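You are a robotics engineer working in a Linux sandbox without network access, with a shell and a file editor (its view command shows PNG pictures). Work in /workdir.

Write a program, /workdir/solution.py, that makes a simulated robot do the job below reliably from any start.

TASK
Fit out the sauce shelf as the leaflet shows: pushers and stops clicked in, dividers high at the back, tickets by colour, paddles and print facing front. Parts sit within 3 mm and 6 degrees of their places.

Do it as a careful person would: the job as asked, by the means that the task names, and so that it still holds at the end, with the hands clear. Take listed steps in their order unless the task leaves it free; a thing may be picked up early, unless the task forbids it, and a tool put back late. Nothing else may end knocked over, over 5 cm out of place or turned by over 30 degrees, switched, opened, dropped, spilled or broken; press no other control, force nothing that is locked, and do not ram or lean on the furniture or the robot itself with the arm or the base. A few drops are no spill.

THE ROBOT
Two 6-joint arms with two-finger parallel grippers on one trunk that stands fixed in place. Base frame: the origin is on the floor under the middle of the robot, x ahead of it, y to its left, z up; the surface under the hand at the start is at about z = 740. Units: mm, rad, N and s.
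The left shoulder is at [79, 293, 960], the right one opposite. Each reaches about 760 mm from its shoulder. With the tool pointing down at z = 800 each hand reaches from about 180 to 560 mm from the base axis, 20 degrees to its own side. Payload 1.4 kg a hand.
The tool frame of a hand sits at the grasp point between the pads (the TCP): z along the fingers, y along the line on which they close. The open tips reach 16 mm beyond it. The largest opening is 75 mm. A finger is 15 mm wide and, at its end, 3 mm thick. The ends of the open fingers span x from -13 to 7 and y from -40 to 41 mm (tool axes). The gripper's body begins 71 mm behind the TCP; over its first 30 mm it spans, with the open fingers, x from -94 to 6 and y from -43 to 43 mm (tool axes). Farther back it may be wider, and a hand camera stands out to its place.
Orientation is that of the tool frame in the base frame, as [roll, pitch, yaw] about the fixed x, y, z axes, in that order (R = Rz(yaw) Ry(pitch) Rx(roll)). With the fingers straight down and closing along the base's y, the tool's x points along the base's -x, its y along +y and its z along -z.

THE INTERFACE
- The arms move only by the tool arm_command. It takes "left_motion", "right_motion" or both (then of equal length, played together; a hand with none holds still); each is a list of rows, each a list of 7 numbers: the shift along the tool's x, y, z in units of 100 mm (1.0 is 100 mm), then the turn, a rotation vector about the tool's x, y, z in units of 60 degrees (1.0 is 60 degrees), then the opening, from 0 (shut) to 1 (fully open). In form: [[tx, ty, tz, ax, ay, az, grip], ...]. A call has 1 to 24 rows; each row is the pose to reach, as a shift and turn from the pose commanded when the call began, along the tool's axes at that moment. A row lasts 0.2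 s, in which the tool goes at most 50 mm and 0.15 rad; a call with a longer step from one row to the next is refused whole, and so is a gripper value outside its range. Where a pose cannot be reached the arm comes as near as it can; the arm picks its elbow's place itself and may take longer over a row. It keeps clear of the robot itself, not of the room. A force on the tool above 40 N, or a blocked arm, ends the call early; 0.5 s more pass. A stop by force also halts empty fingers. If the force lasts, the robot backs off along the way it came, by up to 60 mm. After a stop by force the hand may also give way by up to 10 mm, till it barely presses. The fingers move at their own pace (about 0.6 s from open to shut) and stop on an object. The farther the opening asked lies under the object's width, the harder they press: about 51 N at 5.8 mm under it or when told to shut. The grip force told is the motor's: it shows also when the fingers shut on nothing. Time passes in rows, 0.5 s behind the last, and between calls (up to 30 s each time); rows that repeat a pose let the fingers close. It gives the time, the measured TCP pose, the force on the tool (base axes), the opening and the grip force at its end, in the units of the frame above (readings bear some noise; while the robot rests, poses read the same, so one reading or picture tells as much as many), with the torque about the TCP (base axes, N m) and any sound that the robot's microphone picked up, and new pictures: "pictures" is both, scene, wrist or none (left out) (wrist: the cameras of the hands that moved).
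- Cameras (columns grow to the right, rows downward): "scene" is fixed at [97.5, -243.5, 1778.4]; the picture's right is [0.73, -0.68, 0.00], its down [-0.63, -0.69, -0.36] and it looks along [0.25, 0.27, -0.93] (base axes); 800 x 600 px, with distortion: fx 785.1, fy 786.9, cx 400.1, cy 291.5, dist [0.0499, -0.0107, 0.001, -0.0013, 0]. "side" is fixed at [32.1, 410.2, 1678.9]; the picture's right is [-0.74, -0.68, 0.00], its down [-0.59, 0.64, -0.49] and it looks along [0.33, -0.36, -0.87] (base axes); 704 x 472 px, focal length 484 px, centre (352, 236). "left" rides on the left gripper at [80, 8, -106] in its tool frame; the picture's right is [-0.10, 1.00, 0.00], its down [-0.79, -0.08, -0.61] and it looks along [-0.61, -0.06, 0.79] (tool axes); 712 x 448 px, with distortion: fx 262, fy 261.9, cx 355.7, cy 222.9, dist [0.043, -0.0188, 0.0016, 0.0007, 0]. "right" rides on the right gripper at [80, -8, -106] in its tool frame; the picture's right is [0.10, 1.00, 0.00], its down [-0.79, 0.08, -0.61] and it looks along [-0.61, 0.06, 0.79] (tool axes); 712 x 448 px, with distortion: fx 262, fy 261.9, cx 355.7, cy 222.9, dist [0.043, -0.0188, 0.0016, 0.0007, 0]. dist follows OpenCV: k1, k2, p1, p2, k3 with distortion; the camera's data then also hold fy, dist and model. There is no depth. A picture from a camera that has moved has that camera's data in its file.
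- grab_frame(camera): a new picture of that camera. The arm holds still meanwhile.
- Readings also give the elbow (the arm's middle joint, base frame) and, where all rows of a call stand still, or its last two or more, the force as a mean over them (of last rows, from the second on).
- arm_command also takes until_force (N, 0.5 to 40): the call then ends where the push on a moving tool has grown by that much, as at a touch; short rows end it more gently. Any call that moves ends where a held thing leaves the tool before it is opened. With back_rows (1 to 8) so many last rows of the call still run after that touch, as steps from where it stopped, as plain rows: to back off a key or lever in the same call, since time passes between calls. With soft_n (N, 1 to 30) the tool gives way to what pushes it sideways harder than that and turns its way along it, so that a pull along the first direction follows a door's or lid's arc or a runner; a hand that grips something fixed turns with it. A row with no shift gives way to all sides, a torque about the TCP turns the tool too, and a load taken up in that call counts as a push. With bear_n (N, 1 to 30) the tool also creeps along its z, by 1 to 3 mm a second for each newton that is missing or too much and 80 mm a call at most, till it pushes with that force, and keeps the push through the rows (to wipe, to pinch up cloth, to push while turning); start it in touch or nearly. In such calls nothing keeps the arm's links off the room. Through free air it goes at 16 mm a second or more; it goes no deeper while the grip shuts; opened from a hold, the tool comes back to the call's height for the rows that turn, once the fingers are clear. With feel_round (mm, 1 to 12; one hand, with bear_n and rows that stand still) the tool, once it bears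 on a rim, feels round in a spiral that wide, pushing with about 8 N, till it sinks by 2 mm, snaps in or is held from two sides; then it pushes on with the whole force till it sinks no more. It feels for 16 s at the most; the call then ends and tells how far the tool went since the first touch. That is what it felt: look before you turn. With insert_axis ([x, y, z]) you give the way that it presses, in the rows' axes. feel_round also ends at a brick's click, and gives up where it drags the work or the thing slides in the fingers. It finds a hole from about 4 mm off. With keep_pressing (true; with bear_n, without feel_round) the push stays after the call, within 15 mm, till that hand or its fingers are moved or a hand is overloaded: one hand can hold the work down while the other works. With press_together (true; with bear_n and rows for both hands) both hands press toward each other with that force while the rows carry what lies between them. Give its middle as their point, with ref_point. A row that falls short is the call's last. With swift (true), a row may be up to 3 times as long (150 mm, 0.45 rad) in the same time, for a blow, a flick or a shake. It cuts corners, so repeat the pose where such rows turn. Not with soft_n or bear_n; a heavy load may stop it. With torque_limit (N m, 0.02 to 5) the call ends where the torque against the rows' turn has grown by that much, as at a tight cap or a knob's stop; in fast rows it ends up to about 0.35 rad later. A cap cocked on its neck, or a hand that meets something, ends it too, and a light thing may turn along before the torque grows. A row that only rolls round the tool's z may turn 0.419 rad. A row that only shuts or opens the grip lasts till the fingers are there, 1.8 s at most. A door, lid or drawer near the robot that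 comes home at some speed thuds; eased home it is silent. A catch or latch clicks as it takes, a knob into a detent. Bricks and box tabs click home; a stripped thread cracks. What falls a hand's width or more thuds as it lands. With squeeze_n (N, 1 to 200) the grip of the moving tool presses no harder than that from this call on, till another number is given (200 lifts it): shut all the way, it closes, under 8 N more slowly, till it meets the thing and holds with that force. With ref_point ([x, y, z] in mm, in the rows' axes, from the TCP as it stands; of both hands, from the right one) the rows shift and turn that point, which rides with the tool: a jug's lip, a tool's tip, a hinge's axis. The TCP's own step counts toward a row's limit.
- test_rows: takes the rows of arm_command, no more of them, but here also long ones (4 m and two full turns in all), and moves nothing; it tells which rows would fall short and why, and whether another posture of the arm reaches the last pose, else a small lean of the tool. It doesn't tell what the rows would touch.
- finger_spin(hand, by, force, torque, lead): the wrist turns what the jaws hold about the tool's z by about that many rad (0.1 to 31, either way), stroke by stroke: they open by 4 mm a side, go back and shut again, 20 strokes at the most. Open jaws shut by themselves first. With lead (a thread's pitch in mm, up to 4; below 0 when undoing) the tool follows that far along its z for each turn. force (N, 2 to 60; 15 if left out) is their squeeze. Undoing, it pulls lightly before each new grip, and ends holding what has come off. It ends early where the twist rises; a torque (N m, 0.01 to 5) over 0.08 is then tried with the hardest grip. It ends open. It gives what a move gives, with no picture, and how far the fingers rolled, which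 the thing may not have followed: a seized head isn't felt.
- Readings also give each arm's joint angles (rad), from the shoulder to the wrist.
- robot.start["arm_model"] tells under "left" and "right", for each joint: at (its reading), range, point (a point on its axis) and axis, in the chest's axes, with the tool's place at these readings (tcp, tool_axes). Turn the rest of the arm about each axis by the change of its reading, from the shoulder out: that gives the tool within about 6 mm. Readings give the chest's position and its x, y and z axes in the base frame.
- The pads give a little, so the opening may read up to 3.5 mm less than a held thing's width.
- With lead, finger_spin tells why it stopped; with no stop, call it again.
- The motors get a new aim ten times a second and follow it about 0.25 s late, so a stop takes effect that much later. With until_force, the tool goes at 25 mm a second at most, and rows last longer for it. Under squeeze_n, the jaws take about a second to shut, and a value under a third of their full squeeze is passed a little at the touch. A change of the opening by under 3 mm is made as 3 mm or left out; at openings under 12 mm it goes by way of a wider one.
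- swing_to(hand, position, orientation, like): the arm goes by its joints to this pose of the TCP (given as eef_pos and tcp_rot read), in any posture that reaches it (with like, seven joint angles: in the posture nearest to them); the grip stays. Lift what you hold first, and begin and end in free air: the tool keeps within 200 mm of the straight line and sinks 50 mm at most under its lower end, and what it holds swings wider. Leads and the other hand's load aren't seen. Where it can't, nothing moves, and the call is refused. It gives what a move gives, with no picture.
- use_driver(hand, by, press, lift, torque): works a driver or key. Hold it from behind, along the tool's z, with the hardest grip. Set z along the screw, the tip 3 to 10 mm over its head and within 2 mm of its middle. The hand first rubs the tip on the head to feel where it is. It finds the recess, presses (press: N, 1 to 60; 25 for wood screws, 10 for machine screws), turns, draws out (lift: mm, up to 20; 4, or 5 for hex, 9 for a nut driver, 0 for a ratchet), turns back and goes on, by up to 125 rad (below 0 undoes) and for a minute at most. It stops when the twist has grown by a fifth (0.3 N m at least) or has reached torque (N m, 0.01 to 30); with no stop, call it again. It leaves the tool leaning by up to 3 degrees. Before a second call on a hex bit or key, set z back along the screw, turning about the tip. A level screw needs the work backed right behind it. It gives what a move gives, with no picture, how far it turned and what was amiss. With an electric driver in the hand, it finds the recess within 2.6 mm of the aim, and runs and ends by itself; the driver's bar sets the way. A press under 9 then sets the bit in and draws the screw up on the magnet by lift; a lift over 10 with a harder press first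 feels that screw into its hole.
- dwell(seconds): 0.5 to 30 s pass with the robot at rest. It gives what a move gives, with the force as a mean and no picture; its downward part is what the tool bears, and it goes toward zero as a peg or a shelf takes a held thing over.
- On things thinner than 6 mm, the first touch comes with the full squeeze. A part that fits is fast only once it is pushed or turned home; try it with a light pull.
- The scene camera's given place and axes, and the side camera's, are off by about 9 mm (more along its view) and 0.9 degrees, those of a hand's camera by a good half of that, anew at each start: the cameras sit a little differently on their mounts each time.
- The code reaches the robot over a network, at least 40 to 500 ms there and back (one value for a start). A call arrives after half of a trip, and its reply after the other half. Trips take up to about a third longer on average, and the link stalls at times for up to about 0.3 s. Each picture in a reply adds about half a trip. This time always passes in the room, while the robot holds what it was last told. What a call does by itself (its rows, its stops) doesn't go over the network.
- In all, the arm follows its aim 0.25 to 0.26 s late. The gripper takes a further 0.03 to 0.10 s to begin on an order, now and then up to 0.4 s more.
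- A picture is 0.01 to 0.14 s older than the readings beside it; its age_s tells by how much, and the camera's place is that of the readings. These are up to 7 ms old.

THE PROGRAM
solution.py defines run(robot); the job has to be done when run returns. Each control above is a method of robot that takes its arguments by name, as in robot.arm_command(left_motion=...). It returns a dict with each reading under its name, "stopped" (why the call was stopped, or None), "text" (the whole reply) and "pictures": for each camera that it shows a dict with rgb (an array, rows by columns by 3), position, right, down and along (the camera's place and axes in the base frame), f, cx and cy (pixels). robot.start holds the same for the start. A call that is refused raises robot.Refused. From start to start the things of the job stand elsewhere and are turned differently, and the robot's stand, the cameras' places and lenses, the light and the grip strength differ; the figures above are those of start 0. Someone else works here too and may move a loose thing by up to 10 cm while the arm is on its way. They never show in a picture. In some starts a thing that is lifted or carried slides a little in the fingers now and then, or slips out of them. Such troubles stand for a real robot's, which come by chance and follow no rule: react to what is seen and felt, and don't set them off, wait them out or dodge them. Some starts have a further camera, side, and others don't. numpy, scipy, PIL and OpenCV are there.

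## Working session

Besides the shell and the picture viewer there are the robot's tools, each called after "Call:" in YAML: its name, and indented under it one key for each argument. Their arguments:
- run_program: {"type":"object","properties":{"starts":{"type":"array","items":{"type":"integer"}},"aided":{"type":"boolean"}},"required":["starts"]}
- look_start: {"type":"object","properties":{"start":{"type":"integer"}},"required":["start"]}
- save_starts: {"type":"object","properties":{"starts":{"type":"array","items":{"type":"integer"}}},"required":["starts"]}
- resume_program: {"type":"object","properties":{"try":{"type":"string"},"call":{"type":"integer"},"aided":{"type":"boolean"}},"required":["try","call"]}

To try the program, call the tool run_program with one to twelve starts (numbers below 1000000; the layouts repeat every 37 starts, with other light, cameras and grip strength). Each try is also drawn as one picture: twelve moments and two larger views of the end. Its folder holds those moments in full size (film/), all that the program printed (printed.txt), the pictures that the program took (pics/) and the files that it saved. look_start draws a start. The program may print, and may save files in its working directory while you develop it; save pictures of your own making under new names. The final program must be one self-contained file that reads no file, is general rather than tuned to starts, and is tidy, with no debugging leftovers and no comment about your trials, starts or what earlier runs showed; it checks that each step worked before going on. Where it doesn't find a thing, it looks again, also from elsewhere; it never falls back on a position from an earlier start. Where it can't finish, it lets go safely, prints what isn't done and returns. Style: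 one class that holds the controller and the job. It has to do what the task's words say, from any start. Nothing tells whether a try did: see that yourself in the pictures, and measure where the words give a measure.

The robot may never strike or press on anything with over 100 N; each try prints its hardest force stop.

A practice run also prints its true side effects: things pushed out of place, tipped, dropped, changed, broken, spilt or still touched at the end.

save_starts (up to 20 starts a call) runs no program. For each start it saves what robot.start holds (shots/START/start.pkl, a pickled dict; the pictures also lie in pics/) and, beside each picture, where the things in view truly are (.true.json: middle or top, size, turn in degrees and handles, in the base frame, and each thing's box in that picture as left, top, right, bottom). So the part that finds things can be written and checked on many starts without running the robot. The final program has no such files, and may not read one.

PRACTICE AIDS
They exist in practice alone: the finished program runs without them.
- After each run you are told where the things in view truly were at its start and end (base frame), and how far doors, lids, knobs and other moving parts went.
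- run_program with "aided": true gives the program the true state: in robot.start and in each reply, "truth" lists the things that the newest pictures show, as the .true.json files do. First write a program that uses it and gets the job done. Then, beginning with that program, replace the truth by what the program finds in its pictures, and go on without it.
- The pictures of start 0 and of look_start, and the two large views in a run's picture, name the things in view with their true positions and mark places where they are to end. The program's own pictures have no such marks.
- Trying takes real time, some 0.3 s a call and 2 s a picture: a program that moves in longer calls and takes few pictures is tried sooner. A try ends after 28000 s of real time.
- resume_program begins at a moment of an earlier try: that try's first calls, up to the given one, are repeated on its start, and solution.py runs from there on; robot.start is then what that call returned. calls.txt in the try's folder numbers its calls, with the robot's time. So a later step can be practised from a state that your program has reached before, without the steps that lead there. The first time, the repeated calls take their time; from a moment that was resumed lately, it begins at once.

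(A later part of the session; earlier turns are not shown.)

```bash
cd /workdir && wc -l src/*.py && cat src/h_job.py
```

```text
   141 src/a_geometry.py
   315 src/b_shapes.py
   165 src/c_filter.py
   357 src/d_vision.py
   131 src/e_motion.py
   193 src/f_plan.py
   237 src/g_handle.py
   275 src/h_job.py
  1814 total
    # ------------------------------------------------------------ finding things

    def views_round(self, centre, things):
        """Pictures of a spot from three sides, taken with the nearer hand, which measures the things."""
        arm = self.left if centre[1] > 0 else self.right
        self.engage(arm)
        arm.gap, views, way = 0., [], centre - arm.chain.origin[:2]
        outward = pose(*arm.chain.origin[:2], TABLE_Z, np.degrees(np.arctan2(way[1], way[0])))
        for back, aside in ((95, 160), (185, 0), (95, -160)):
            out = np.clip(norm(way) - back, 150, 350)
            yaw = np.degrees(np.arctan2(-aside, max(norm(way) - out, 80)))
            pitch = np.degrees(np.arctan2(np.hypot(aside, norm(way) - out), 250)) - 22
            hand = outward @ tool_pose(out, aside, 0, yaw, pitch) @ pose(*-arm.camera.T[:3, 3])
            self.travel(arm, self.raised(arm, hand, 145))
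            views.append(self.look(arm, *things))
        return views

    def sight(self, thing):
        """Seeks a thing with the fixed cameras."""
        for arm in self.arms:
            self.park(arm)
        for camera in self.cameras.values():
            view = self.snap(camera)
            if self.search([view], thing, (470, 0), (1, 3)):
                self.observe(view, thing, .55)
                self.loosen(thing, on_table(thing.T, 4, 1))
                return True
        return False

    def spots_for(self, thing):
        """Where to look for a thing: where it was last, where the fixed cameras see it, then all over the table."""
        if thing.last is not None:
            yield carry(thing.last, thing.shape.middle)[:2]
        if self.sight(thing):
            spot, thing.T = carry(thing.T, thing.shape.middle)[:2], None
            yield spot
        yield from np.array([(280., -280.), (480., -280.), (360., 0.), (280., 280.), (480., 280.)])

    def find(self, thing):
        """Finds a thing that hasn't been seen yet, or wasn't where it had been."""
        thing.doubted = False
        if self.known(thing):
            thing.last = self.where(thing)
            self.loosen(thing, on_table(thing.T, 4, 2) if thing in self.holders else spread(3, 3, 3, 3, 3, 3))
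        elif thing in self.holders and self.sight(thing):
            return
        enough = .65 if thing in self.holders else .8
        for spot in self.spots_for(thing):
            views = self.views_round(spot, [thing] if self.known(thing) else [])
            if self.known(thing) and self.agreement(views, thing, self.where(thing)) > enough:
                return
            self.put(thing, None, None)
            for other in self.holders + self.pushers:
                if other.T is None and self.search(views, other, spot, (1, 1)):
                    self.observe(views[-1], other, .55)
            if thing.T is None and thing in self.parts and thing.last is not None:
                self.search_fallen(views, thing, spot)
            if self.known(thing):
                return
        raise RuntimeError(f"a {thing.name} is nowhere to be seen")

    def calibrate(self, arm):
        """Shows the hand's camera its fingers and the shelf in several postures."""
        self.engage(arm)
        x, y = self.shelf.T[:2, 3]
        postures = ((70, 60, 170, 0, 10, 75), (20, 110, 130, 65, 15, 35),
                    (130, 40, 110, -15, 0, 8), (40, 60, 120, 5, 32, 55))
        for number, (back, aside, up, yaw, pitch, gap) in enumerate(postures):
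            arm.gap = gap
            self.travel(arm, tool_pose(x - back, y + arm.sense * aside, TABLE_Z + up, -arm.sense * yaw, pitch))
            view = self.snap(arm.camera)
            self.observe(view, arm.hand, .55)
            if number == 0:
                self.accept(view, self.best_fit(view, self.shelf, spread(3, 3, 3, 1, 1, 1)), .55)
            for thing in self.holders:
                self.observe(view, thing)
        arm.calibrated = True

    def take_stock(self):
        """Calibrates the arms and finds what is unknown; a lost part waits until its like are out of the way."""
        for thing in self.holders:
            if thing.doubted or thing.T is None:
                self.find(thing)
        for arm in self.arms:
            if not arm.calibrated:
                self.calibrate(arm)
        for thing in self.parts:
            if thing.doubted or thing.T is None and thing.last is None:
                self.find(thing)
        if not self.table.any():
            corners = np.vstack([carry(self.where(thing), thing.shape.corners) for thing in self.things()])
            self.table = ConvexHull(corners[:, :2]).equations

    # ------------------------------------------------------------ the job

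    def slide_shelf(self, shift):
        """With the fingertips, draws the shelf nearer by its front rail or pushes it back by its front."""
        way, track, force = np.sign(shift), self.shelf.T, 7.
        arm = self.left if track[1, 3] > 0 else self.right
        if way > 0:
            touch = pose(-123, 0, 26, pitch=-20) @ tool_pose(0, 0, 0, -90 * arm.sense)
            heading, arm.gap = np.array((1, 0, 0)), 0.
        else:
            touch = tool_pose(-66, 0, 28.5, pitch=20)
            heading, arm.gap = np.array((-1, 0, -.3)), FULL_GAP
        self.engage(arm)
        self.travel(arm, track @ pose(-12 * way, 0, 30) @ touch)
        self.require(arm, self.shelf)
        track, done, trim = self.shelf.T, 0., np.zeros(2)
        self.settle(arm, track @ pose(-8 * way) @ touch, 1.5, 8)
        self.glide(arm, track @ touch, 4)
        while (shift - done) * way > 5 and force < 22:
            step = np.clip(shift - done, -12, 12)
            hands = [pose(done + ahead, *trim) @ track @ touch for ahead in np.linspace(0, step, 4)]
            self.play(arm, [self.lean(arm, self.angles_for(arm, T), force * heading, T[:3, 3]) for T in hands])
            self.shelf.T = pose((self.where(arm.hand, self.shelf) - touch)[0, 3]) @ self.shelf.T
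            self.loosen(self.shelf, on_table(self.shelf.T, 3, 1))
            self.require(arm, self.shelf)
            went = (self.shelf.T - track)[0, 3] - done
            done, self.drawn = done + went, self.drawn - went
            trim = np.clip(trim - .3 * (self.where(arm.hand) - track @ touch)[1:3, 3], -8, 8)
            force = max(force + 1.6 * (1 - went / step), 1)
            self.note("slide", float(done), float(force), pose_step(inv(track) @ self.shelf.T) * [1, 1, 1, 57, 57, 57], (self.where(arm.hand, self.shelf) - touch)[:3, 3])  # DEV
        self.relax(arm)
        self.glide(arm, self.shelf.T @ pose(-12 * way, 0, 4) @ touch, 6)
        if force >= 22:
            raise RuntimeError("the shelf doesn't slide")

    def position_shelf(self):
        """Slides the shelf to where both its front and its back are in easy reach, once nothing stands in the way."""
        shift = np.clip(SHELF_REACH - (self.shelf.T - self.left.base.T)[0, 3], *np.add(SHELF_TRAVEL, self.drawn))
        loose = np.vstack([carry(thing.T, thing.shape.corners) for thing in self.things()
                           if thing.parent is None and thing is not self.shelf])
        if abs(shift) > 18 and distance(self.shelf.shape.solids, carry(inv(pose(shift) @ self.shelf.T), loose)) > 6:
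            self.slide_shelf(shift)

    def sits(self, part, goal):
        """Whether a part is seen well within the tolerance of its place, and has clicked if it should."""
        T = self.where(part, self.shelf)
        shift, turn = carry(T - goal, part.shape.middle), pose_step(inv(goal) @ T)[3:]
        norm(shift) < 30 and self.note("sits", self.label(part), shift, turn * 57)  # DEV
        return (max(norm(shift[:2]), shift[2]) < 2.3 and norm(turn) < np.radians(4.5)
                and (part.clicked or not KINDS[part.name].clicks))

    def record(self, step, part):
        """Notes which part, if any, fills a step's place; the shelf is then recognised with it."""
        step.fitted, self.shelf.whole = part, self.shelf.shape
        for done in self.steps:
            if done.fitted:
                self.shelf.whole = joined(self.shelf.whole, done.fitted.shape, done.goal)

    def choose(self):
        """The best move for the next step, or else for a later one with the same kind of part."""
        due = [part for part in self.parts if part.name == self.undone()[0].parts[0].name and part not in self.fitted()]
        for planner, step in itertools.product((self.plan, self.plan_pick, self.plan_drag), self.undone()):
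            parts = [part for part in step.parts if part in due and self.known(part)]
            there = [part for part in parts if norm((self.where(part, self.shelf) - step.goal)[:3, 3]) < 25]
            plans = [planner(part, step.goal) for part in there or parts]
            if any(plans):
                return step, min(filter(None, plans), key=lambda move: move.cost)
        for part in due:
            part.doubted = True
        raise RuntimeError(f"there is no {due[0].name} that a hand can bring to its place")

    def advance(self):
        """Makes the next move toward filling a step's place; a part that won't go there is taken back."""
        self.inspected = False
        if not any(arm.load for arm in self.arms):
            for step, part in ((step, part) for step in self.undone() for part in step.parts):
                if self.known(part) and self.sits(part, step.goal):
                    return self.record(step, part)
            if all(part.name == "pusher" for part in self.parts if part.parent is self.shelf):
                self.position_shelf()
            self.step, self.move = step, move = self.choose()
            if move.target is None:
                return self.drag(move.arm, move.part, move.grasp, move.way)
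            self.note("move", self.label(move.part), move.arm.side, "cost", float(move.cost), move.grasp.T[:3, 3], move.grasp.T[:3, 2], "to", *(["other hand"] if move.target[1] is None else move.target[1][:3, [3, 0]].T), move.target[1] is step.goal)  # DEV
            self.grip(move.arm, move.part, move.grasp)
            if not (move.target[1] is step.goal and self.is_in(move.part, *move.target)):
                self.lift(move.arm)
        step, move = self.step, self.move
        move.tries += 1
        if move.tries % 3 == 0:
            move.source, move.target = move.target, move.source
            move.part.shunned.append((move.arm, move.grasp))
        if move.target[1] is step.goal:
            self.seat(move.arm, *move.target)
            missing = self.look(move.arm, self.shelf, move.part).missing
            self.record(step, move.part)
            if missing or not self.sits(move.part, step.goal):
                self.inspect()
        elif move.target[1] is None:
            self.hand_over(move.arm, step.goal)
        elif move.part.name == "pusher" or not move.target[0]:
            self.set_down(move.arm, *move.target)
        else:
            self.seat(move.arm, *move.target)

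    def inspect(self):
        """Looks at the shelf from both sides and, a few times at most, reopens a step whose part isn't in its place."""
        steps, missing = [step for step in self.steps if step.fitted], []
        for step in steps:
            self.put(step.fitted, self.shelf, step.goal, in_seat(step.fitted))
        for arm in self.arms:
            self.engage(arm)
            arm.gap, spot = FULL_GAP, tool_pose(-85, 150 * arm.sense, 205, -25 * arm.sense, 22)
            self.travel(arm, self.raised(arm, self.shelf.T @ spot, 0))
            missing += self.look(arm, self.shelf, *self.fitted()).missing
        for step in steps:
            lost = missing.count(step.fitted) == 2
            step.faulty = lost or not self.sits(step.fitted, step.goal)
            if step.faulty and step.repeats < MOST_REPEATS:
                step.fitted.doubted, step.repeats = lost, step.repeats + 1
                self.record(step, None)
        if len(self.fitted()) < len(steps):
            raise RuntimeError(f"a {self.undone()[0].parts[0].name} doesn't sit right")
        self.inspected = True

    def undone(self):
        return [step for step in self.steps if not step.fitted]

    def proceed(self):
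        """Does the next piece of the job; False once there is none left."""
        self.note("mark", len(self.fitted()))  # DEV
        self.take_stock()
        if self.undone():
            self.advance()
        elif not self.inspected:
            self.inspect()
        elif self.drawn > 30:
            self.inspected = False
            self.slide_shelf(self.drawn - 8)
        else:
            return False
        return True

    def attempt(self, action, *arguments):
        """Runs an action; if it meets with a mishap, backs both hands off and gives None."""
        try:
            return action(*arguments)
        except (RuntimeError, np.linalg.LinAlgError, self.robot.Refused) as mishap:
            print("Mishap:", mishap)
            self.note("MISHAP", str(mishap))  # DEV
            self.mishaps += 1
        for arm in self.arms if action != self.back_off else ():
            self.attempt(self.back_off, arm)
        return None

    def wind_up(self):
        """Empties and parks the hands, returns the shelf if that is still due, and tells what isn't done."""
        for arm in self.arms:
            for holder, T in (self.move.source, self.move.target) if arm.load else ():
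                if arm.load and T is not None and self.known(holder):
                    self.attempt(self.set_down, arm, holder, T)
        if self.drawn > 30 and self.known(self.shelf) and not any(arm.load for arm in self.arms):
            self.attempt(self.slide_shelf, self.drawn - 8)
        for arm in self.arms:
            self.attempt(self.park, arm)
        if self.undone():
            print("Not fitted:", ", ".join(step.parts[0].name for step in self.undone()))
        unproven = [step.fitted.name for step in self.steps if step.fitted and (step.faulty or not self.inspected)]
        if unproven:
            print("Fitted, but not passed by a last inspection:", ", ".join(unproven))
        if self.drawn > 30:
            print("The shelf has not been pushed back to its place.")

    def work(self):
        for _ in range(MOST_MOVES):
            if self.attempt(self.proceed) is False or self.mishaps >= MOST_MISHAPS:
                break
        self.wind_up()


def run(robot):
    ShelfFitter(robot).work()
```

```bash
cd /workdir && cat src/e_motion.py
```

```text
    # ------------------------------------------------------------ moving

    def play(self, arm, aims):
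        """Runs the arm through joint aims, a row each."""
        poses, last = [forward(arm.chain, arm.aim)[0]], arm.aim
        for aim in aims:
            step = inv(poses[-1]) @ forward(arm.chain, aim)[0]
            rows = int(max(norm(step[:3, 3]) / 42, norm(pose_step(step)[3:]) / .135)) + 1
            poses += [forward(arm.chain, q)[0] for q in np.linspace(last, aim, rows + 1)[1:]]
            last = aim
        arm.aim = last
        for first in range(0, len(poses) - 1, 24):
            steps = [inv(poses[first]) @ T for T in poses[first + 1:first + 25]]
            rows = [[*T[:3, 3] / 100, *pose_step(T)[3:] / np.radians(60), arm.gap / FULL_GAP] for T in steps]
            self.take_reading(self.robot.arm_command(**{arm.side + "_motion": np.array(rows).tolist()}))
            if self.reading["stopped"] or "out of reach" in self.reading["text"]:
                self.note("stopped", [l for l in self.reading["text"].split("\n") if not l.startswith(("left_", "right_", "chest"))], aims[-1])  # DEV
                reason = self.reading["stopped"] or "out of reach"
                for halted in self.arms:
                    if halted is arm or halted.side in reason:
                        self.regain_aim(halted)
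                raise RuntimeError(f"the {arm.side} arm stopped short ({reason})")

    def regain_aim(self, arm):
        """Rows count from the last aim, which a stop leaves unknown; an absolute order sets it again."""
        place, turn, angles = (self.reading[arm.side + key] for key in ("_eef_pos", "_tcp_rot", "_joint angles"))
        arm.aim, arm.bias = arm.q, np.zeros(6)
        self.take_reading(self.robot.swing_to(hand=arm.side, position=place, orientation=turn, like=angles))

    def angles_for(self, arm, T):
        """The joint readings at which the hand truly has the pose T."""
        q = joint_angles(arm.chain, pose(*arm.chain.origin) @ inv(arm.base.T) @ T, .975)
        q = q - (self.causes(arm, q, 0) * arm.errors).sum(0)
        return np.clip(q, arm.chain.low + .06, arm.chain.high - .06)

    def follow(self, arm, path):
        """Moves through joint angles, aiming beyond them by what friction holds back, and learns how much that is."""
        heading = np.tanh(np.diff([arm.q, *path], axis=0) / .0007)
        self.play(arm, path + arm.bias + TRAIL * heading)
        if norm((forward(arm.chain, path[-1])[0] - self.read_pose(arm))[:3, 3]) > 24:
            raise RuntimeError(f"something is in the {arm.side} hand's way")
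        miss = np.clip(path[-1] - arm.q, -.015, .015) * np.abs(heading[-1])
        arm.bias = np.clip(arm.bias + .45 * miss, -.04, .04)

    def glide(self, arm, T, pace=25.):
        """Moves the hand along a straight line, by about pace mm a row."""
        start = self.where(arm.hand)
        turn, shift = pose_step(inv(start) @ T)[3:], T[:3, 3] - start[:3, 3]
        rows = int(max(norm(shift), 220 * norm(turn)) / pace) + 1
        self.follow(arm, np.array([
            self.angles_for(arm, pose(*shift * share) @ start @ step_pose(np.r_[0, 0, 0, turn * share]))
            for share in np.linspace(0, 1, rows + 1)[1:]]))

    def settle(self, arm, T, tolerance, pace, points=((0, 0, 0),)):
        """Glides to T and corrects until the points of the hand are within tolerance of their places."""
        for _ in range(4):
            self.glide(arm, T, pace)
            miss = carry(T - self.where(arm.hand), points)
            self.note("settle", miss[0], (self.angles_for(arm, T) - arm.q) * 1000, arm.bias * 1000)  # DEV
            if norm(miss * (1, 1, .5), axis=1).max() < tolerance:
                break

    def raised(self, arm, T, height):
        """T, moved clear of the robot and by height over the table, and tipped forward if it is out of reach."""
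        corners = [arm.hand.shape.corners, arm.housing.corners]
        if arm.load:
            corners.append(carry(arm.load.T, arm.load.shape.corners))
        pivot = pose(*(T @ arm.load.T if arm.load else T)[:3, 3])
        for pitch in range(0, 46, 3):
            U = pivot @ pose(pitch=-pitch) @ inv(pivot) @ T
            points = carry(U, np.vstack(corners))
            U = pose(max(0, -ahead_of_robot(points)), 0, max(0, TABLE_Z + height - points[:, 2].min())) @ U
            if norm((self.hand_at(arm, self.angles_for(arm, pose(4, 0, 4) @ U)) - pose(4, 0, 4) @ U)[:3, 3]) < 1:
                break
        return U

    def travel(self, arm, T):
        """Goes up, across above everything, and down to T."""
        here = self.where(arm.hand)
        way = np.linspace(here[:2, 3], T[:2, 3], 8)
        corners = np.vstack([[*way[0], TABLE_Z + 58]] + [carry(self.where(thing), thing.shape.corners)
                                                         for thing in self.things() if thing is not arm.load])
        height = corners[norm(corners[:, None, :2] - way, axis=2).min(1) < 200, 2].max() - TABLE_Z + 24
        start, end = self.raised(arm, here, height), self.raised(arm, T, height)
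        if start[2, 3] > here[2, 3] + 5:
            self.glide(arm, start)
        goal = self.angles_for(arm, end)
        path = np.linspace(arm.q, goal, int(np.abs(goal - arm.q).max() / .08) + 2)[1:-1]
        self.follow(arm, np.array([*(self.angles_for(arm, self.raised(arm, self.hand_at(arm, q), height))
                                     for q in path), goal]))
        if end[2, 3] > T[2, 3] + 1:
            self.glide(arm, T)

    def hand_at(self, arm, q):
        """The hand's true pose at the joint readings q."""
        tool = forward(arm.chain, q + (self.causes(arm, q, 0) * arm.errors).sum(0))[0]
        return arm.base.T @ pose(*-arm.chain.origin) @ tool

    def open_to(self, arm, gap):
        arm.gap = float(np.clip(gap, 0, FULL_GAP))
        self.play(arm, [arm.aim] * 2)

    def park(self, arm):
        spot = tool_pose(245, arm.sense * 500, TABLE_Z + 220, yaw=arm.sense * 30)
        if norm((self.where(arm.hand) - spot)[:3, 3]) > 60:
            self.travel(arm, spot)

    def engage(self, arm):
        """Gives an arm the room to work."""
        self.park(self.other(arm))

    def other(self, arm):
        return self.left if arm is self.right else self.right

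    def lean(self, arm, q, forces, points):
        """The aim at which the arm, held at q, pushes with forces at points of the room."""
        wrench = np.c_[np.atleast_2d(forces), np.cross(np.atleast_2d(points), forces)].sum(0)
        return q + arm.bias + forward(arm.chain, q)[1].T @ wrench / 1000 / STIFFNESS

    def cramp(self, arm, aim, margin=3.):
        """By how much an aim has the hand nearer to the robot than the arm would follow."""
        corners = np.vstack([arm.hand.shape.corners, arm.housing.corners])
        return max(0, margin - ahead_of_robot(carry(forward(arm.chain, aim)[0], corners)))

    def eased(self, arm, aim, down):
        """An aim that presses with the force down, and leans ahead as far as it must to stay clear of the robot."""
        for _ in range(20):
            if self.cramp(arm, aim, 2 + down / 4):
                aim = self.lean(arm, aim - arm.bias, (.2 + down / 100, 0, 0), self.where(arm.hand)[:3, 3])
        return aim
```

```bash
cd /workdir && cat src/g_handle.py
```

```text
    # ------------------------------------------------------------ handling

    def holds(self, arm):
        return abs(self.reading[arm.side + "_finger_gap"] - arm.grasp.width + 1) < 2.8

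    def require(self, arm, *things):
        """Measures things from the hand and tells if it saw them; one that has left its place is to be sought."""
        missing = self.look(arm, *things).missing
        for thing in missing:
            if not self.held(thing):
                thing.doubted = (thing.parent or thing).doubted = True
                thing.shunned.clear()
                raise RuntimeError(f"the {thing.name} isn't where it was")
        if arm.load and not self.holds(arm):
            raise RuntimeError(f"the {arm.load.name} has left the hand")
        return not missing

    def take_over(self, arm, part):
        """The part now rides in the hand, whose pads have centred it and, unless it is at their tips, squared it."""
        arm.load, T, slack = part, inv(arm.grasp.T), 3 if arm.grasp.by_tips else .25
        self.hand_to(part, arm.hand, seen_from(T, spread(.7, 3, .7, 4, 1, 4)))
        weight = inv(seen_from(T, spread(99, .6 * slack, 99, slack, 99, slack)))
        self.correct(self.relation(part, arm.hand)[1], weight, weight @ pose_step(inv(part.T) @ T), 0)

    def grip(self, arm, part, grasp):
        """Takes a part from above, or head-on out of the other hand; a grasp that fails is shunned later."""
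        def at(way):
            hand = self.where(part) @ grasp.T
            back = np.array((0, 0, -1)) if self.held(part) else unit(hand[2, :3] * (1, 0, 1))
            return self.raised(arm, hand @ pose(*way * back), 0)

        arm.gap, arm.grasp = min(grasp.width + GRASP_PLAY, FULL_GAP), grasp
        part.shunned.append((arm, grasp))
        if self.held(part):
            self.travel(arm, at(110))
            self.glide(arm, at(45))
        else:
            self.engage(arm)
            self.travel(arm, self.raised(arm, at(45), 72))
        self.require(arm, part)
        self.glide(arm, at(28), 10)
        self.settle(arm, at(0), 1.5, 8)
        self.look(arm, part)
        self.note("grasp", part.name, pose_step(grasp.T @ self.where(part, arm.hand)) * [1, 1, 1, 57, 57, 57])  # DEV
        if norm((at(0) - self.where(arm.hand))[:3, 3]) > 2:
            self.settle(arm, at(0), 1.5, 8)
        if grasp.by_tips:
            self.glide(arm, at(-7), 3)
        self.open_to(arm, 0)
        if not self.holds(arm):
            part.doubted = not self.held(part)
            self.note("gap", self.reading[arm.side + "_finger_gap"])  # DEV
            raise RuntimeError(f"the hand missed the {part.name}")
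        part.shunned.pop()
        self.take_over(arm, part)

    def drag(self, arm, part, touch, way):
        """Presses the shut fingertips on a part and drags it by way; it is then to be measured anew."""
        arm.gap, part.doubted = 0., True
        self.engage(arm)
        self.travel(arm, self.raised(arm, self.where(part) @ touch.T @ pose(z=-50), 0))
        self.require(arm, part)
        hand, shares = self.where(part) @ touch.T, np.linspace(-.3, 1, 14).clip(0)
        self.settle(arm, hand, 2, 8)
        hands = [pose(*share * way[:2], -8) @ hand for share in shares]
        forces = np.outer(np.minimum(10 * shares, 3), unit(way)) - (0, 0, 5)
        self.play(arm, [self.lean(arm, self.angles_for(arm, T), force, T[:3, 3]) for T, force in zip(hands, forces)])
        moved = pose(*(self.where(arm.hand) - hand)[:2, 3]) @ self.where(part)
        self.note("dragged", way, (moved - self.where(part))[:3, 3], (self.where(arm.hand) - hand)[2, 3])  # DEV
        self.put(part, None, moved, on_table(moved, 5, 5) + spread(2, 2, 2, 2, 2, 2))
        self.relax(arm)
        self.glide(arm, self.raised(arm, self.where(arm.hand) @ pose(z=-50), 0), 10)
        self.require(arm, part)

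    def hand_over(self, giver, goal):
        """Passes the held part to the other hand, which takes it in a way that serves the goal."""
        part = giver.load
        move = self.plan(part, goal, giver, Record(T=inv(part.T), width=giver.grasp.width))
        if not move:
            raise RuntimeError(f"the other hand can't take the {part.name} over")
        self.note("move over", move.arm.side, "cost", float(move.cost), move.grasp.T[:3, 3], move.grasp.T[:3, 2], "at", move.meeting[:3, 3], (move.meeting @ inv(part.T))[:3, 2], (move.meeting @ move.grasp.T)[:3, 2], move.target[1] is goal)  # DEV
        self.engage(giver)
        self.travel(giver, move.meeting @ inv(part.T))
        self.require(giver, part)
        self.grip(move.arm, part, move.grasp)
        self.move, giver.load = move, None
        self.open_to(giver, giver.grasp.width + RELEASE_PLAY)
        self.glide(giver, self.where(giver.hand) @ pose(z=-80), 12)
        self.loosen(part, in_hand(part.T, 1, 3))
        self.require(move.arm, part)

    def lift(self, arm):
        self.glide(arm, pose(z=22) @ self.where(arm.hand), 6)
        self.glide(arm, self.raised(arm, pose(z=30) @ self.where(arm.hand), 0))
        self.require(arm, arm.load)
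        self.note("held", arm.load.name, pose_step(arm.grasp.T @ arm.load.T) * [1, 1, 1, 57, 57, 57], self.reading[arm.side + "_finger_gap"])  # DEV

    def relax(self, arm):
        self.play(arm, np.linspace(arm.aim, arm.q + arm.bias, 4)[1:])

    def let_go(self, arm, holder, T, cov):
        """Opens the hand on a part that rests at T on its holder, and draws it up."""
        self.relax(arm)
        self.open_to(arm, arm.grasp.width + RELEASE_PLAY)
        self.put(arm.load, holder, T, cov)
        arm.load = None
        self.glide(arm, pose(z=40) @ self.where(arm.hand), 10)

    def feet(self, arm, holder, T):
        """Where the feet of the held part belong, and by how much they are off."""
        feet = KINDS[arm.load.name].feet
        wanted = carry(self.where(holder) @ T, feet)
        return wanted, carry(self.where(arm.load), feet) - wanted

    def over(self, arm, holder, T, height):
        """The hand pose that has the held part by height over its place."""
        return pose(z=height) @ (self.where(holder) @ T if holder else T) @ inv(arm.load.T)

    def wiggle(self, arm, holder, T, down, size=1., push=np.zeros((2, 2))):
        """Pushes each foot down and sideways while a further sideways push circles once."""
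        kind, (wanted, miss) = KINDS[arm.load.name], self.feet(arm, holder, T)
        q = self.angles_for(arm, self.over(arm, holder, T, miss[:, 2].mean()))
        angles = self.random.normal(self.random.uniform(0, 2 * np.pi), norm(kind.feet[0]) / 70, 2)
        angles = angles + np.pi / 2 * np.arange(4)[:, None]
        circles = size * kind.wiggle * np.dstack([np.cos(angles), np.sin(angles)])
        share = .5 + np.clip((miss[:, 2] - miss[:, 2].mean()) / 3, -.5, .5)
        self.play(arm, [self.eased(arm, self.lean(arm, q, np.c_[push + circle, -down * share], wanted), down)
                        for circle in [*circles, 0]])
        miss = self.feet(arm, holder, T)[1]
        self.note("wiggle", down, miss.ravel(), push.ravel(), self.reading[arm.side + "_contact_force"], self.reading.get("heard"))  # DEV
        return miss

    def is_in(self, part, holder, T):
        """Whether a part stands with its feet down in the place T."""
        off = self.where(part, holder) - T
        miss = carry(off, KINDS[part.name].feet)
        return miss[:, 2].max() < 4 and norm(miss, axis=1).max() < 9 and norm(off[:3, 2]) < .25

    def feel_in(self, arm, holder, T):
        """Lowers the held part on its place and wiggles it for as long as it sinks."""
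        kind, push, heights = KINDS[arm.load.name], np.zeros((2, 2)), []
        self.settle(arm, self.over(arm, holder, T, kind.depth + 3), 1.5, 6, carry(arm.load.T, kind.feet))
        self.glide(arm, self.over(arm, holder, T, kind.depth - 2.5), 3)
        miss = self.feet(arm, holder, T)[1]
        self.note("above", miss.ravel())  # DEV
        while not heights or miss[:, 2].max() > 4 and (len(heights) < 5 or heights[-1] < heights[-3] - .8):
            miss = self.wiggle(arm, holder, T, 7 if miss[:, 2].max() < kind.depth - 3 else 4,
                               .8 + .2 * min(len(heights), 4), push)
            push = np.clip(push - .1 * np.clip(miss[:, :2], -2, 2), -1, 1)
            heights.append(miss[:, 2].mean())
        self.loosen(holder, on_table(holder.T, .7, .2))

    def watchers(self, arm):
        """The hands that are to watch the held part; if its own sees it edge-on, the other one comes to its side."""
        if arm.grasp.width > 10:
            return [arm]
        other, (x, y, _) = self.other(arm), self.where(arm.hand)[:3, 3]
        other.gap, spot = FULL_GAP, pose(x, y, yaw=50 * arm.sense) @ tool_pose(-260, 0, TABLE_Z, pitch=35)
        self.travel(other, self.raised(other, spot, 145))
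        return [other, arm]

    def examine(self, watchers, holder, part):
        """Measures a held part, which may have slid or swung in the fingers; False if it isn't seen."""
        self.loosen(part, in_hand(part.T, 1, 3))
        return all([self.require(arm, holder, part) for arm in watchers])

    def gauge(self, arm, holder, T):
        """A foot that stays out stands on the rim, which tells how far from the camera the held part is."""
        part, kind = arm.load, KINDS[arm.load.name]
        ray = np.r_[unit(self.where(arm.camera, part)[:3, 3]), 0, 0, 0]
        self.loosen(part, 4 * np.outer(ray, ray))
        heights = self.feet(arm, holder, T)[1][:, 2]
        rise = np.r_[0, 0, 1, np.cross(kind.feet[heights.argmax()], (0, 0, 1))]
        before = part.T  # DEV
        self.correct(self.relation(part, holder)[1], np.outer(rise, rise),
                     rise * np.clip(kind.depth - .7 - heights.max(), -3, 3), 0)
        self.note("gauge", heights, pose_step(inv(before) @ part.T) * [1, 1, 1, 57, 57, 57])  # DEV

    def press_home(self, arm, holder, T):
        """Pushes the held part down; one that should click gets more and more force until it does."""
        if not (KINDS[arm.load.name].clicks and holder is self.shelf):
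            self.wiggle(arm, holder, T, 8)
            return True
        for force in (14, 22, 30, 36):
            self.wiggle(arm, holder, T, force)
            if arm.load.clicked:
                return True
        return False

    def seat(self, arm, holder, T):
        """Feels the held part into its place, a little farther off at each try, pushes it home and lets go."""
        part, kind = arm.load, KINDS[arm.load.name]
        self.engage(arm)
        if not self.is_in(part, holder, T):
            part.clicked = False
            self.travel(arm, self.over(arm, holder, T, kind.depth + 22))
        watchers = self.watchers(arm)
        for scatter in (0, 0, .7, 1.2, 1.5, 1.5):
            if not self.is_in(part, holder, T):
                self.examine(watchers, holder, part)
                if part.name == "pusher" and norm((arm.grasp.T @ part.T)[:3, 3]) > 22:
                    raise RuntimeError("the pusher hangs too loosely to be pressed in")
                self.feel_in(arm, holder, pose(*self.random.normal(0, scatter, 2)) @ T)
            if not self.is_in(part, holder, T):
                self.gauge(arm, holder, T)
            elif self.press_home(arm, holder, T):
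                if part.clicked or self.examine(watchers, holder, part) and self.is_in(part, holder, T):
                    self.note("in", self.feet(arm, holder, T)[1].ravel(), pose_step(inv(T) @ self.where(part, holder))[3:] * 57)  # DEV
                    return self.let_go(arm, holder, T, in_seat(part))
            self.relax(arm)
            self.glide(arm, self.over(arm, holder, T, kind.depth + 11), 6)
        raise RuntimeError(f"the {part.name} doesn't go in")

    def set_down(self, arm, holder, T):
        """Stands the held part on a level surface and lets go."""
        part = arm.load
        self.engage(arm)
        self.travel(arm, self.over(arm, holder, T, 18))
        self.require(arm, part)
        self.settle(arm, self.over(arm, holder, T, 3), 2, 6)
        self.play(arm, [self.lean(arm, self.angles_for(arm, self.over(arm, holder, T, -1)), (0, 0, -force),
                                  carry(self.where(part), part.shape.middle)) for force in (2, 3, 4)])
        self.let_go(arm, holder, T, on_table(T, 2.5, 3))

    def back_off(self, arm):
        """After a mishap: lets go of what isn't properly held or has clicked in, and rises into free air."""
        arm.bias = np.zeros(6)
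        if arm.load and not self.holds(arm):
            self.put(arm.load, None, self.where(arm.load))
            arm.load.doubted, arm.load = True, None
        if arm.load and arm.load.clicked:
            self.let_go(arm, *self.move.target, in_seat(arm.load))
        self.relax(arm)
        if not arm.load:
            self.open_to(arm, max(arm.gap, self.reading[arm.side + "_finger_gap"] + 5))
        self.glide(arm, self.raised(arm, pose(z=10) @ self.where(arm.hand), 90), 10)
```

```bash
cd /workdir && cat src/f_plan.py
```

```text
    # ------------------------------------------------------------ planning

    def posture_costs(self, arm, hands):
        """How awkward each hand pose is; infinite where the arm cannot take it, or not lift from it."""
        shift = pose(*arm.chain.origin) @ inv(arm.base.T)
        q = np.stack([joint_angles(arm.chain, shift @ pose(z=z) @ hands) for z in (0, 35)]) - arm.errors[0]
        margin = np.minimum(q - arm.chain.low, arm.chain.high - q).min((0, -1))
        stretch = (.42 / np.maximum(q[..., 2].min(0), .1)) ** 4
        pitch = np.degrees(np.arctan2(-hands[..., 2, 0], -hands[..., 2, 2]))
        usable = (margin > .1) & (-50 < pitch) & (pitch < 70) & (hands[..., 2, 2] < -.25)
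        tilt = ((pitch - 15) / 35) ** 2 + 2 * hands[..., 2, 1] ** 2
        return np.where(usable, tilt + .15 / np.maximum(margin, .1) + stretch, np.inf)

    def hold_costs(self, part, grasps, poses):
        """Each arm paired with each grasp, and what these holds cost with the part in each of the poses."""
        holds, hands = list(itertools.product(self.arms, grasps)), poses[:, None] @ np.array([g.T for g in grasps])
        costs = np.hstack([self.posture_costs(arm, hands) for arm in self.arms]) + [grasp.cost for _, grasp in holds]
        for arm, shunned in part.shunned:
            costs += [3 * (other is arm and norm(pose_step(inv(shunned.T) @ grasp.T) * [1, 1, 1, 60, 60, 60]) < 20)
                      for other, grasp in holds]
        return holds, costs

    def clearance(self, arm, part, place, grasp, play):
        """The room round the hand when it holds a part at a place or opens by play; its body's counts half."""
        hand, room = pose(z=4 * grasp.by_tips) @ place @ grasp.T, np.inf
        shut, opened = hand_shape(grasp.width, arm.sense), hand_shape(grasp.width + play, arm.sense)
        if separation([*opened.solids, arm.housing], part.shape, inv(grasp.T)) < 3:
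            return 0.
        others = [(thing.shape, inv(hand) @ self.where(thing)) for thing in self.things()
                  if thing is not part and norm((self.where(thing) - hand)[:2, 3]) < 360]
        for solids, share in (([*opened.untraced, *shut.untraced, arm.housing], .5), (opened.traced + shut.traced, 1)):
            corners = carry(hand, np.vstack([body.corners for body in solids]))
            room = min(room, ahead_of_robot(corners), share * (corners[:, 2].min() - TABLE_Z))
            for form, T in others:
                gap = separation(solids, form, T) if room > 0 else 0
                room = min(room, max(share * gap, 1.4 + gap / 12 if form is self.header.shape else 0))   # it gives way
        return room

    @staticmethod
    def hands_apart(part, *holds):
        """The room between two hands that hold a part, and between them and the part when they open."""
        rooms = []
        for (arm, grasp), (other, other_grasp) in itertools.permutations(holds):
            opened = [*hand_shape(grasp.width + GRASP_PLAY, arm.sense).solids, arm.housing]
            shut, T = hand_shape(other_grasp.width, other.sense), inv(grasp.T) @ other_grasp.T
            rooms += [separation(opened, part.shape, inv(grasp.T)), separation(opened, shut, T),
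                      separation(hand_shape(grasp.width, arm.sense).traced, shut, T),
                      distance(opened, carry(T, other.housing.corners)) / 2]
        return min(rooms)

    def free_spots(self, part):
        """Spots on the table that are clear of all other things."""
        others = [(thing.shape.solids, inv(self.where(thing))) for thing in self.things() if thing is not part]
        points = np.array(list(itertools.product(range(200, 620, 45), range(-560, 560, 45), [TABLE_Z + 8])))
        return [pose(*point[:2], TABLE_Z) for point in points[self.off_table(points) < -15]
                if all(distance(solids, carry(T, [point])) > 50 for solids, T in others)]

    def rests(self, part):
        """Places where a part can be put down on its way: (holder, pose on it) pairs."""
        if part.name == "divider":
            places = [(self.shelf, pose(0, y, 11)) for y in DIVIDER_ROWS]
        elif part.name == "stop":
            places = [(self.small_rack, pose(x, 48)) for x in (-60, 0, 60)]
        elif part.name == "ticket":
            places = [(self.shelf, pose(-106, y, 10)) for y in LANES.values()]
            places += [(self.small_rack, pose(x, y)) for x in (-60, 0, 60) for y in (-48, 48)]
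        elif part.name == "pusher":
            spots = [(self.shelf, pose(-22, y, 14)) for y in LANES.values()]
            spots += [(None, spot) for spot in self.free_spots(part)]
            ups = np.array([(0, 0, 1), (1, 0, 0), self.where(part)[2, :3]])
            ways = [T for T in stances(part.shape, 30) if (ups @ T[2, :3]).max() > .95]
            return [(holder, spot @ way) for holder, spot in spots for way in ways]
        else:
            places = []
        return [(holder, T) for holder, T in places
                if all(norm((self.where(holder) @ T - self.where(thing))[:3, 3]) > 15 for thing in self.things())]

    def meetings(self, part, giver, grasp):
        """Poses in the air in which one hand can offer a part, and what each hold of the other hand costs there."""
        hands = np.array([pose(400, y, TABLE_Z + 230, pitch=-pitch, roll=-giver.sense * roll) @ tool_pose(0, 0, 0, yaw)
                          for y in (-90, 0, 90) for pitch in (0, 25, 50) for roll in (10, 30, 50, 70)
                          for yaw in range(0, 360, 15)])
        poses = hands @ inv(grasp)
        holds, costs = self.hold_costs(part, KINDS[part.name].grasps, poses)
        costs += self.posture_costs(giver, hands)[:, None] + [np.inf if arm is giver else 0 for arm, _ in holds]
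        apart = giver.sense * (poses[:, 1] @ np.transpose([g.T[:, 2] for _, g in holds]) - hands[:, 1, 2:3])
        return poses, costs + np.where(apart > .7, 4 / np.maximum(apart, .7) ** 2, np.inf)

    def plan(self, part, goal, giver=None, giving=None):
        """The first move of the best way to bring a part to its goal, from where it is or out of a giver's grasp."""
        places = [(part.parent, part.T), (self.shelf, goal), *self.rests(part)]
        poses = np.array([self.where(holder) @ T if holder else T for holder, T in places])
        kind = KINDS[part.name]
        holds, costs = self.hold_costs(part, kind.grasps, poses)
        if giver:
            meetings, meeting_costs = self.meetings(part, giver, giving.T)
            costs[0] = meeting_costs.min(0)
        detour = 4 + norm(poses[:, :2, 3] - poses[0, :2, 3], axis=1) / 400
        checked = set()
        while len(checked) < 1500:
            total, layers, best = np.r_[0, np.full(len(places) - 1, np.inf)], [], (np.inf, 0)
            for moves in range(1, 5):
                taken = total[:, None] + costs
                put = taken.min(0) + costs
                layers.append((taken.argmin(0), put.argmin(1)))
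                total = put.min(1) + detour
                best = min(best, (total[1], moves))
                total[:2] = np.inf
            (cost, moves), place, steps = best, 1, []
            if cost == np.inf:
                break
            for sources, means in layers[moves - 1::-1]:
                steps += [(place, means[place]), (sources[means[place]], means[place])]
                place = steps[-1][0]
            if checked.issuperset(steps):
                place, hold = steps[-2]
                return Record(cost=cost, part=part, arm=holds[hold][0], grasp=holds[hold][1], tries=0,
                              source=places[place if giver else 0], target=places[place],
                              meeting=meetings[meeting_costs[:, hold].argmin()] if giver else None)
            for place, hold in set(steps) - checked:
                checked.add((place, hold))
                arm, grasp = holds[hold]
                if giver and place == 0:
                    costs[place, hold] += tightness(self.hands_apart(part, (giver, giving), (arm, grasp)))
                    continue
                play = RELEASE_PLAY if place == 1 else GRASP_PLAY
                costs[place, hold] += tightness(self.clearance(arm, part, poses[place], grasp, play))
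                q, hardest = self.angles_for(arm, poses[place] @ grasp.T), 30 if place == 1 and kind.clicks else 8
                for force, weight in ((8, 1), (hardest, .3)):
                    aim = self.lean(arm, q, (-1, 0, -force), poses[place, :3, 3])
                    costs[place, hold] += weight * self.cramp(arm, aim)
        return None

    def nearer_place(self, part, arm, grasp):
        """A pose in easy reach in which a hand can lay down a part that lies awkwardly, or None."""
        place = self.where(part)
        way = max(stances(part.shape, 15), key=lambda T: np.sum(T[:3, :3] * place[:3, :3]))
        spots = [spot @ way for spot in self.free_spots(part) if norm((spot - place)[:2, 3]) > 100]
        for T in sorted(spots, key=lambda T: abs(norm((T - arm.base.T)[:2, 3]) - 320)):
            if (np.isfinite(self.posture_costs(arm, T @ grasp.T)) and self.clearance(arm, part, T, grasp, 30) > 1
                    and all(separation(part.shape.solids, thing.shape, inv(T) @ self.where(thing)) > 15
                            for thing in self.things())):
                return T
        return None

    def picks(self, part, place):
        """The best moves that take up a part that lies at a place; they have no target yet."""
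        kind, moves = KINDS[part.name], []
        holds, (costs,) = self.hold_costs(part, kind.nips + kind.grasps[::3], place[None])
        for hold in np.flatnonzero(np.isfinite(costs)):
            arm, grasp = holds[hold]
            cost = costs[hold] + tightness(self.clearance(arm, part, place, grasp, GRASP_PLAY))
            if cost < 35:
                moves.append(Record(cost=cost, part=part, arm=arm, grasp=grasp, tries=0, source=(part.parent, part.T)))
        return sorted(moves, key=lambda move: move.cost)[:16]

    def plan_pick(self, part, goal):
        """A move that picks a fallen part up, for the other hand to take over or else to lay it down nearer."""
        moves = self.picks(part, self.where(part))
        for move in moves:
            sequel = self.plan(part, goal, move.arm, move.grasp)
            move.cost, move.target = move.cost + (sequel.cost if sequel else np.inf), (self.other(move.arm).hand, None)
        if any(move.cost < np.inf for move in moves):
            return min(moves, key=lambda move: move.cost)
        for move in moves:
            move.target = None, self.nearer_place(part, move.arm, move.grasp)
            if move.target[1] is not None:
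                return move
        return None

    def free_ways(self, part):
        """Level shifts by which a part can slide from where it lies, without meeting anything or leaving the table."""
        place, others = self.where(part), [thing for thing in self.things() if thing is not part]
        along = unit(place[:3, :3] @ KINDS[part.name].feet[1] * (1, 1, 0))
        ways = [carry(pose(yaw=yaw), length * along) for length in (35, 65, 100) for yaw in range(0, 360, 45)]
        return [way for way in ways if self.off_table(carry(place, [part.shape.middle]) + way) < 0 and all(
            separation(part.shape.solids, thing.shape, inv(pose(*share * way[:2], 5) @ place) @ self.where(thing)) > 0
            for share in (.3, .6, 1) for thing in others)]

    def plan_drag(self, part, _goal):
        """A move in which the fingertips press on a part that lies hemmed in and drag it to where it can be picked."""
        place, moves = self.where(part), []
        spot = inv(place) @ pose(*carry(place, part.shape.middle) + (0, 0, 10))
        touches = [Record(T=spot @ pose(roll=roll, pitch=-pitch) @ tool_pose(0, 0, 14.5, yaw), width=0, cost=0,
                          by_tips=False) for roll in (-25, 0, 25) for pitch in (0, 25) for yaw in (-90, 0, 90)]
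        for way in self.free_ways(part):
            ends = np.array([place, pose(*way) @ place])
            picks, (holds, costs) = self.picks(part, ends[1]), self.hold_costs(part, touches, ends)
            for (arm, touch), cost in zip(holds, costs.sum(0) + norm(way) / 20):
                if picks and cost < np.inf:
                    cost += picks[0].cost + sum(tightness(self.clearance(arm, part, T, touch, 0)) for T in ends)
                    moves.append(Record(cost=cost, part=part, arm=arm, grasp=touch, way=way, target=None))
        return min((move for move in moves if move.cost < np.inf), key=lambda move: move.cost, default=None)
```

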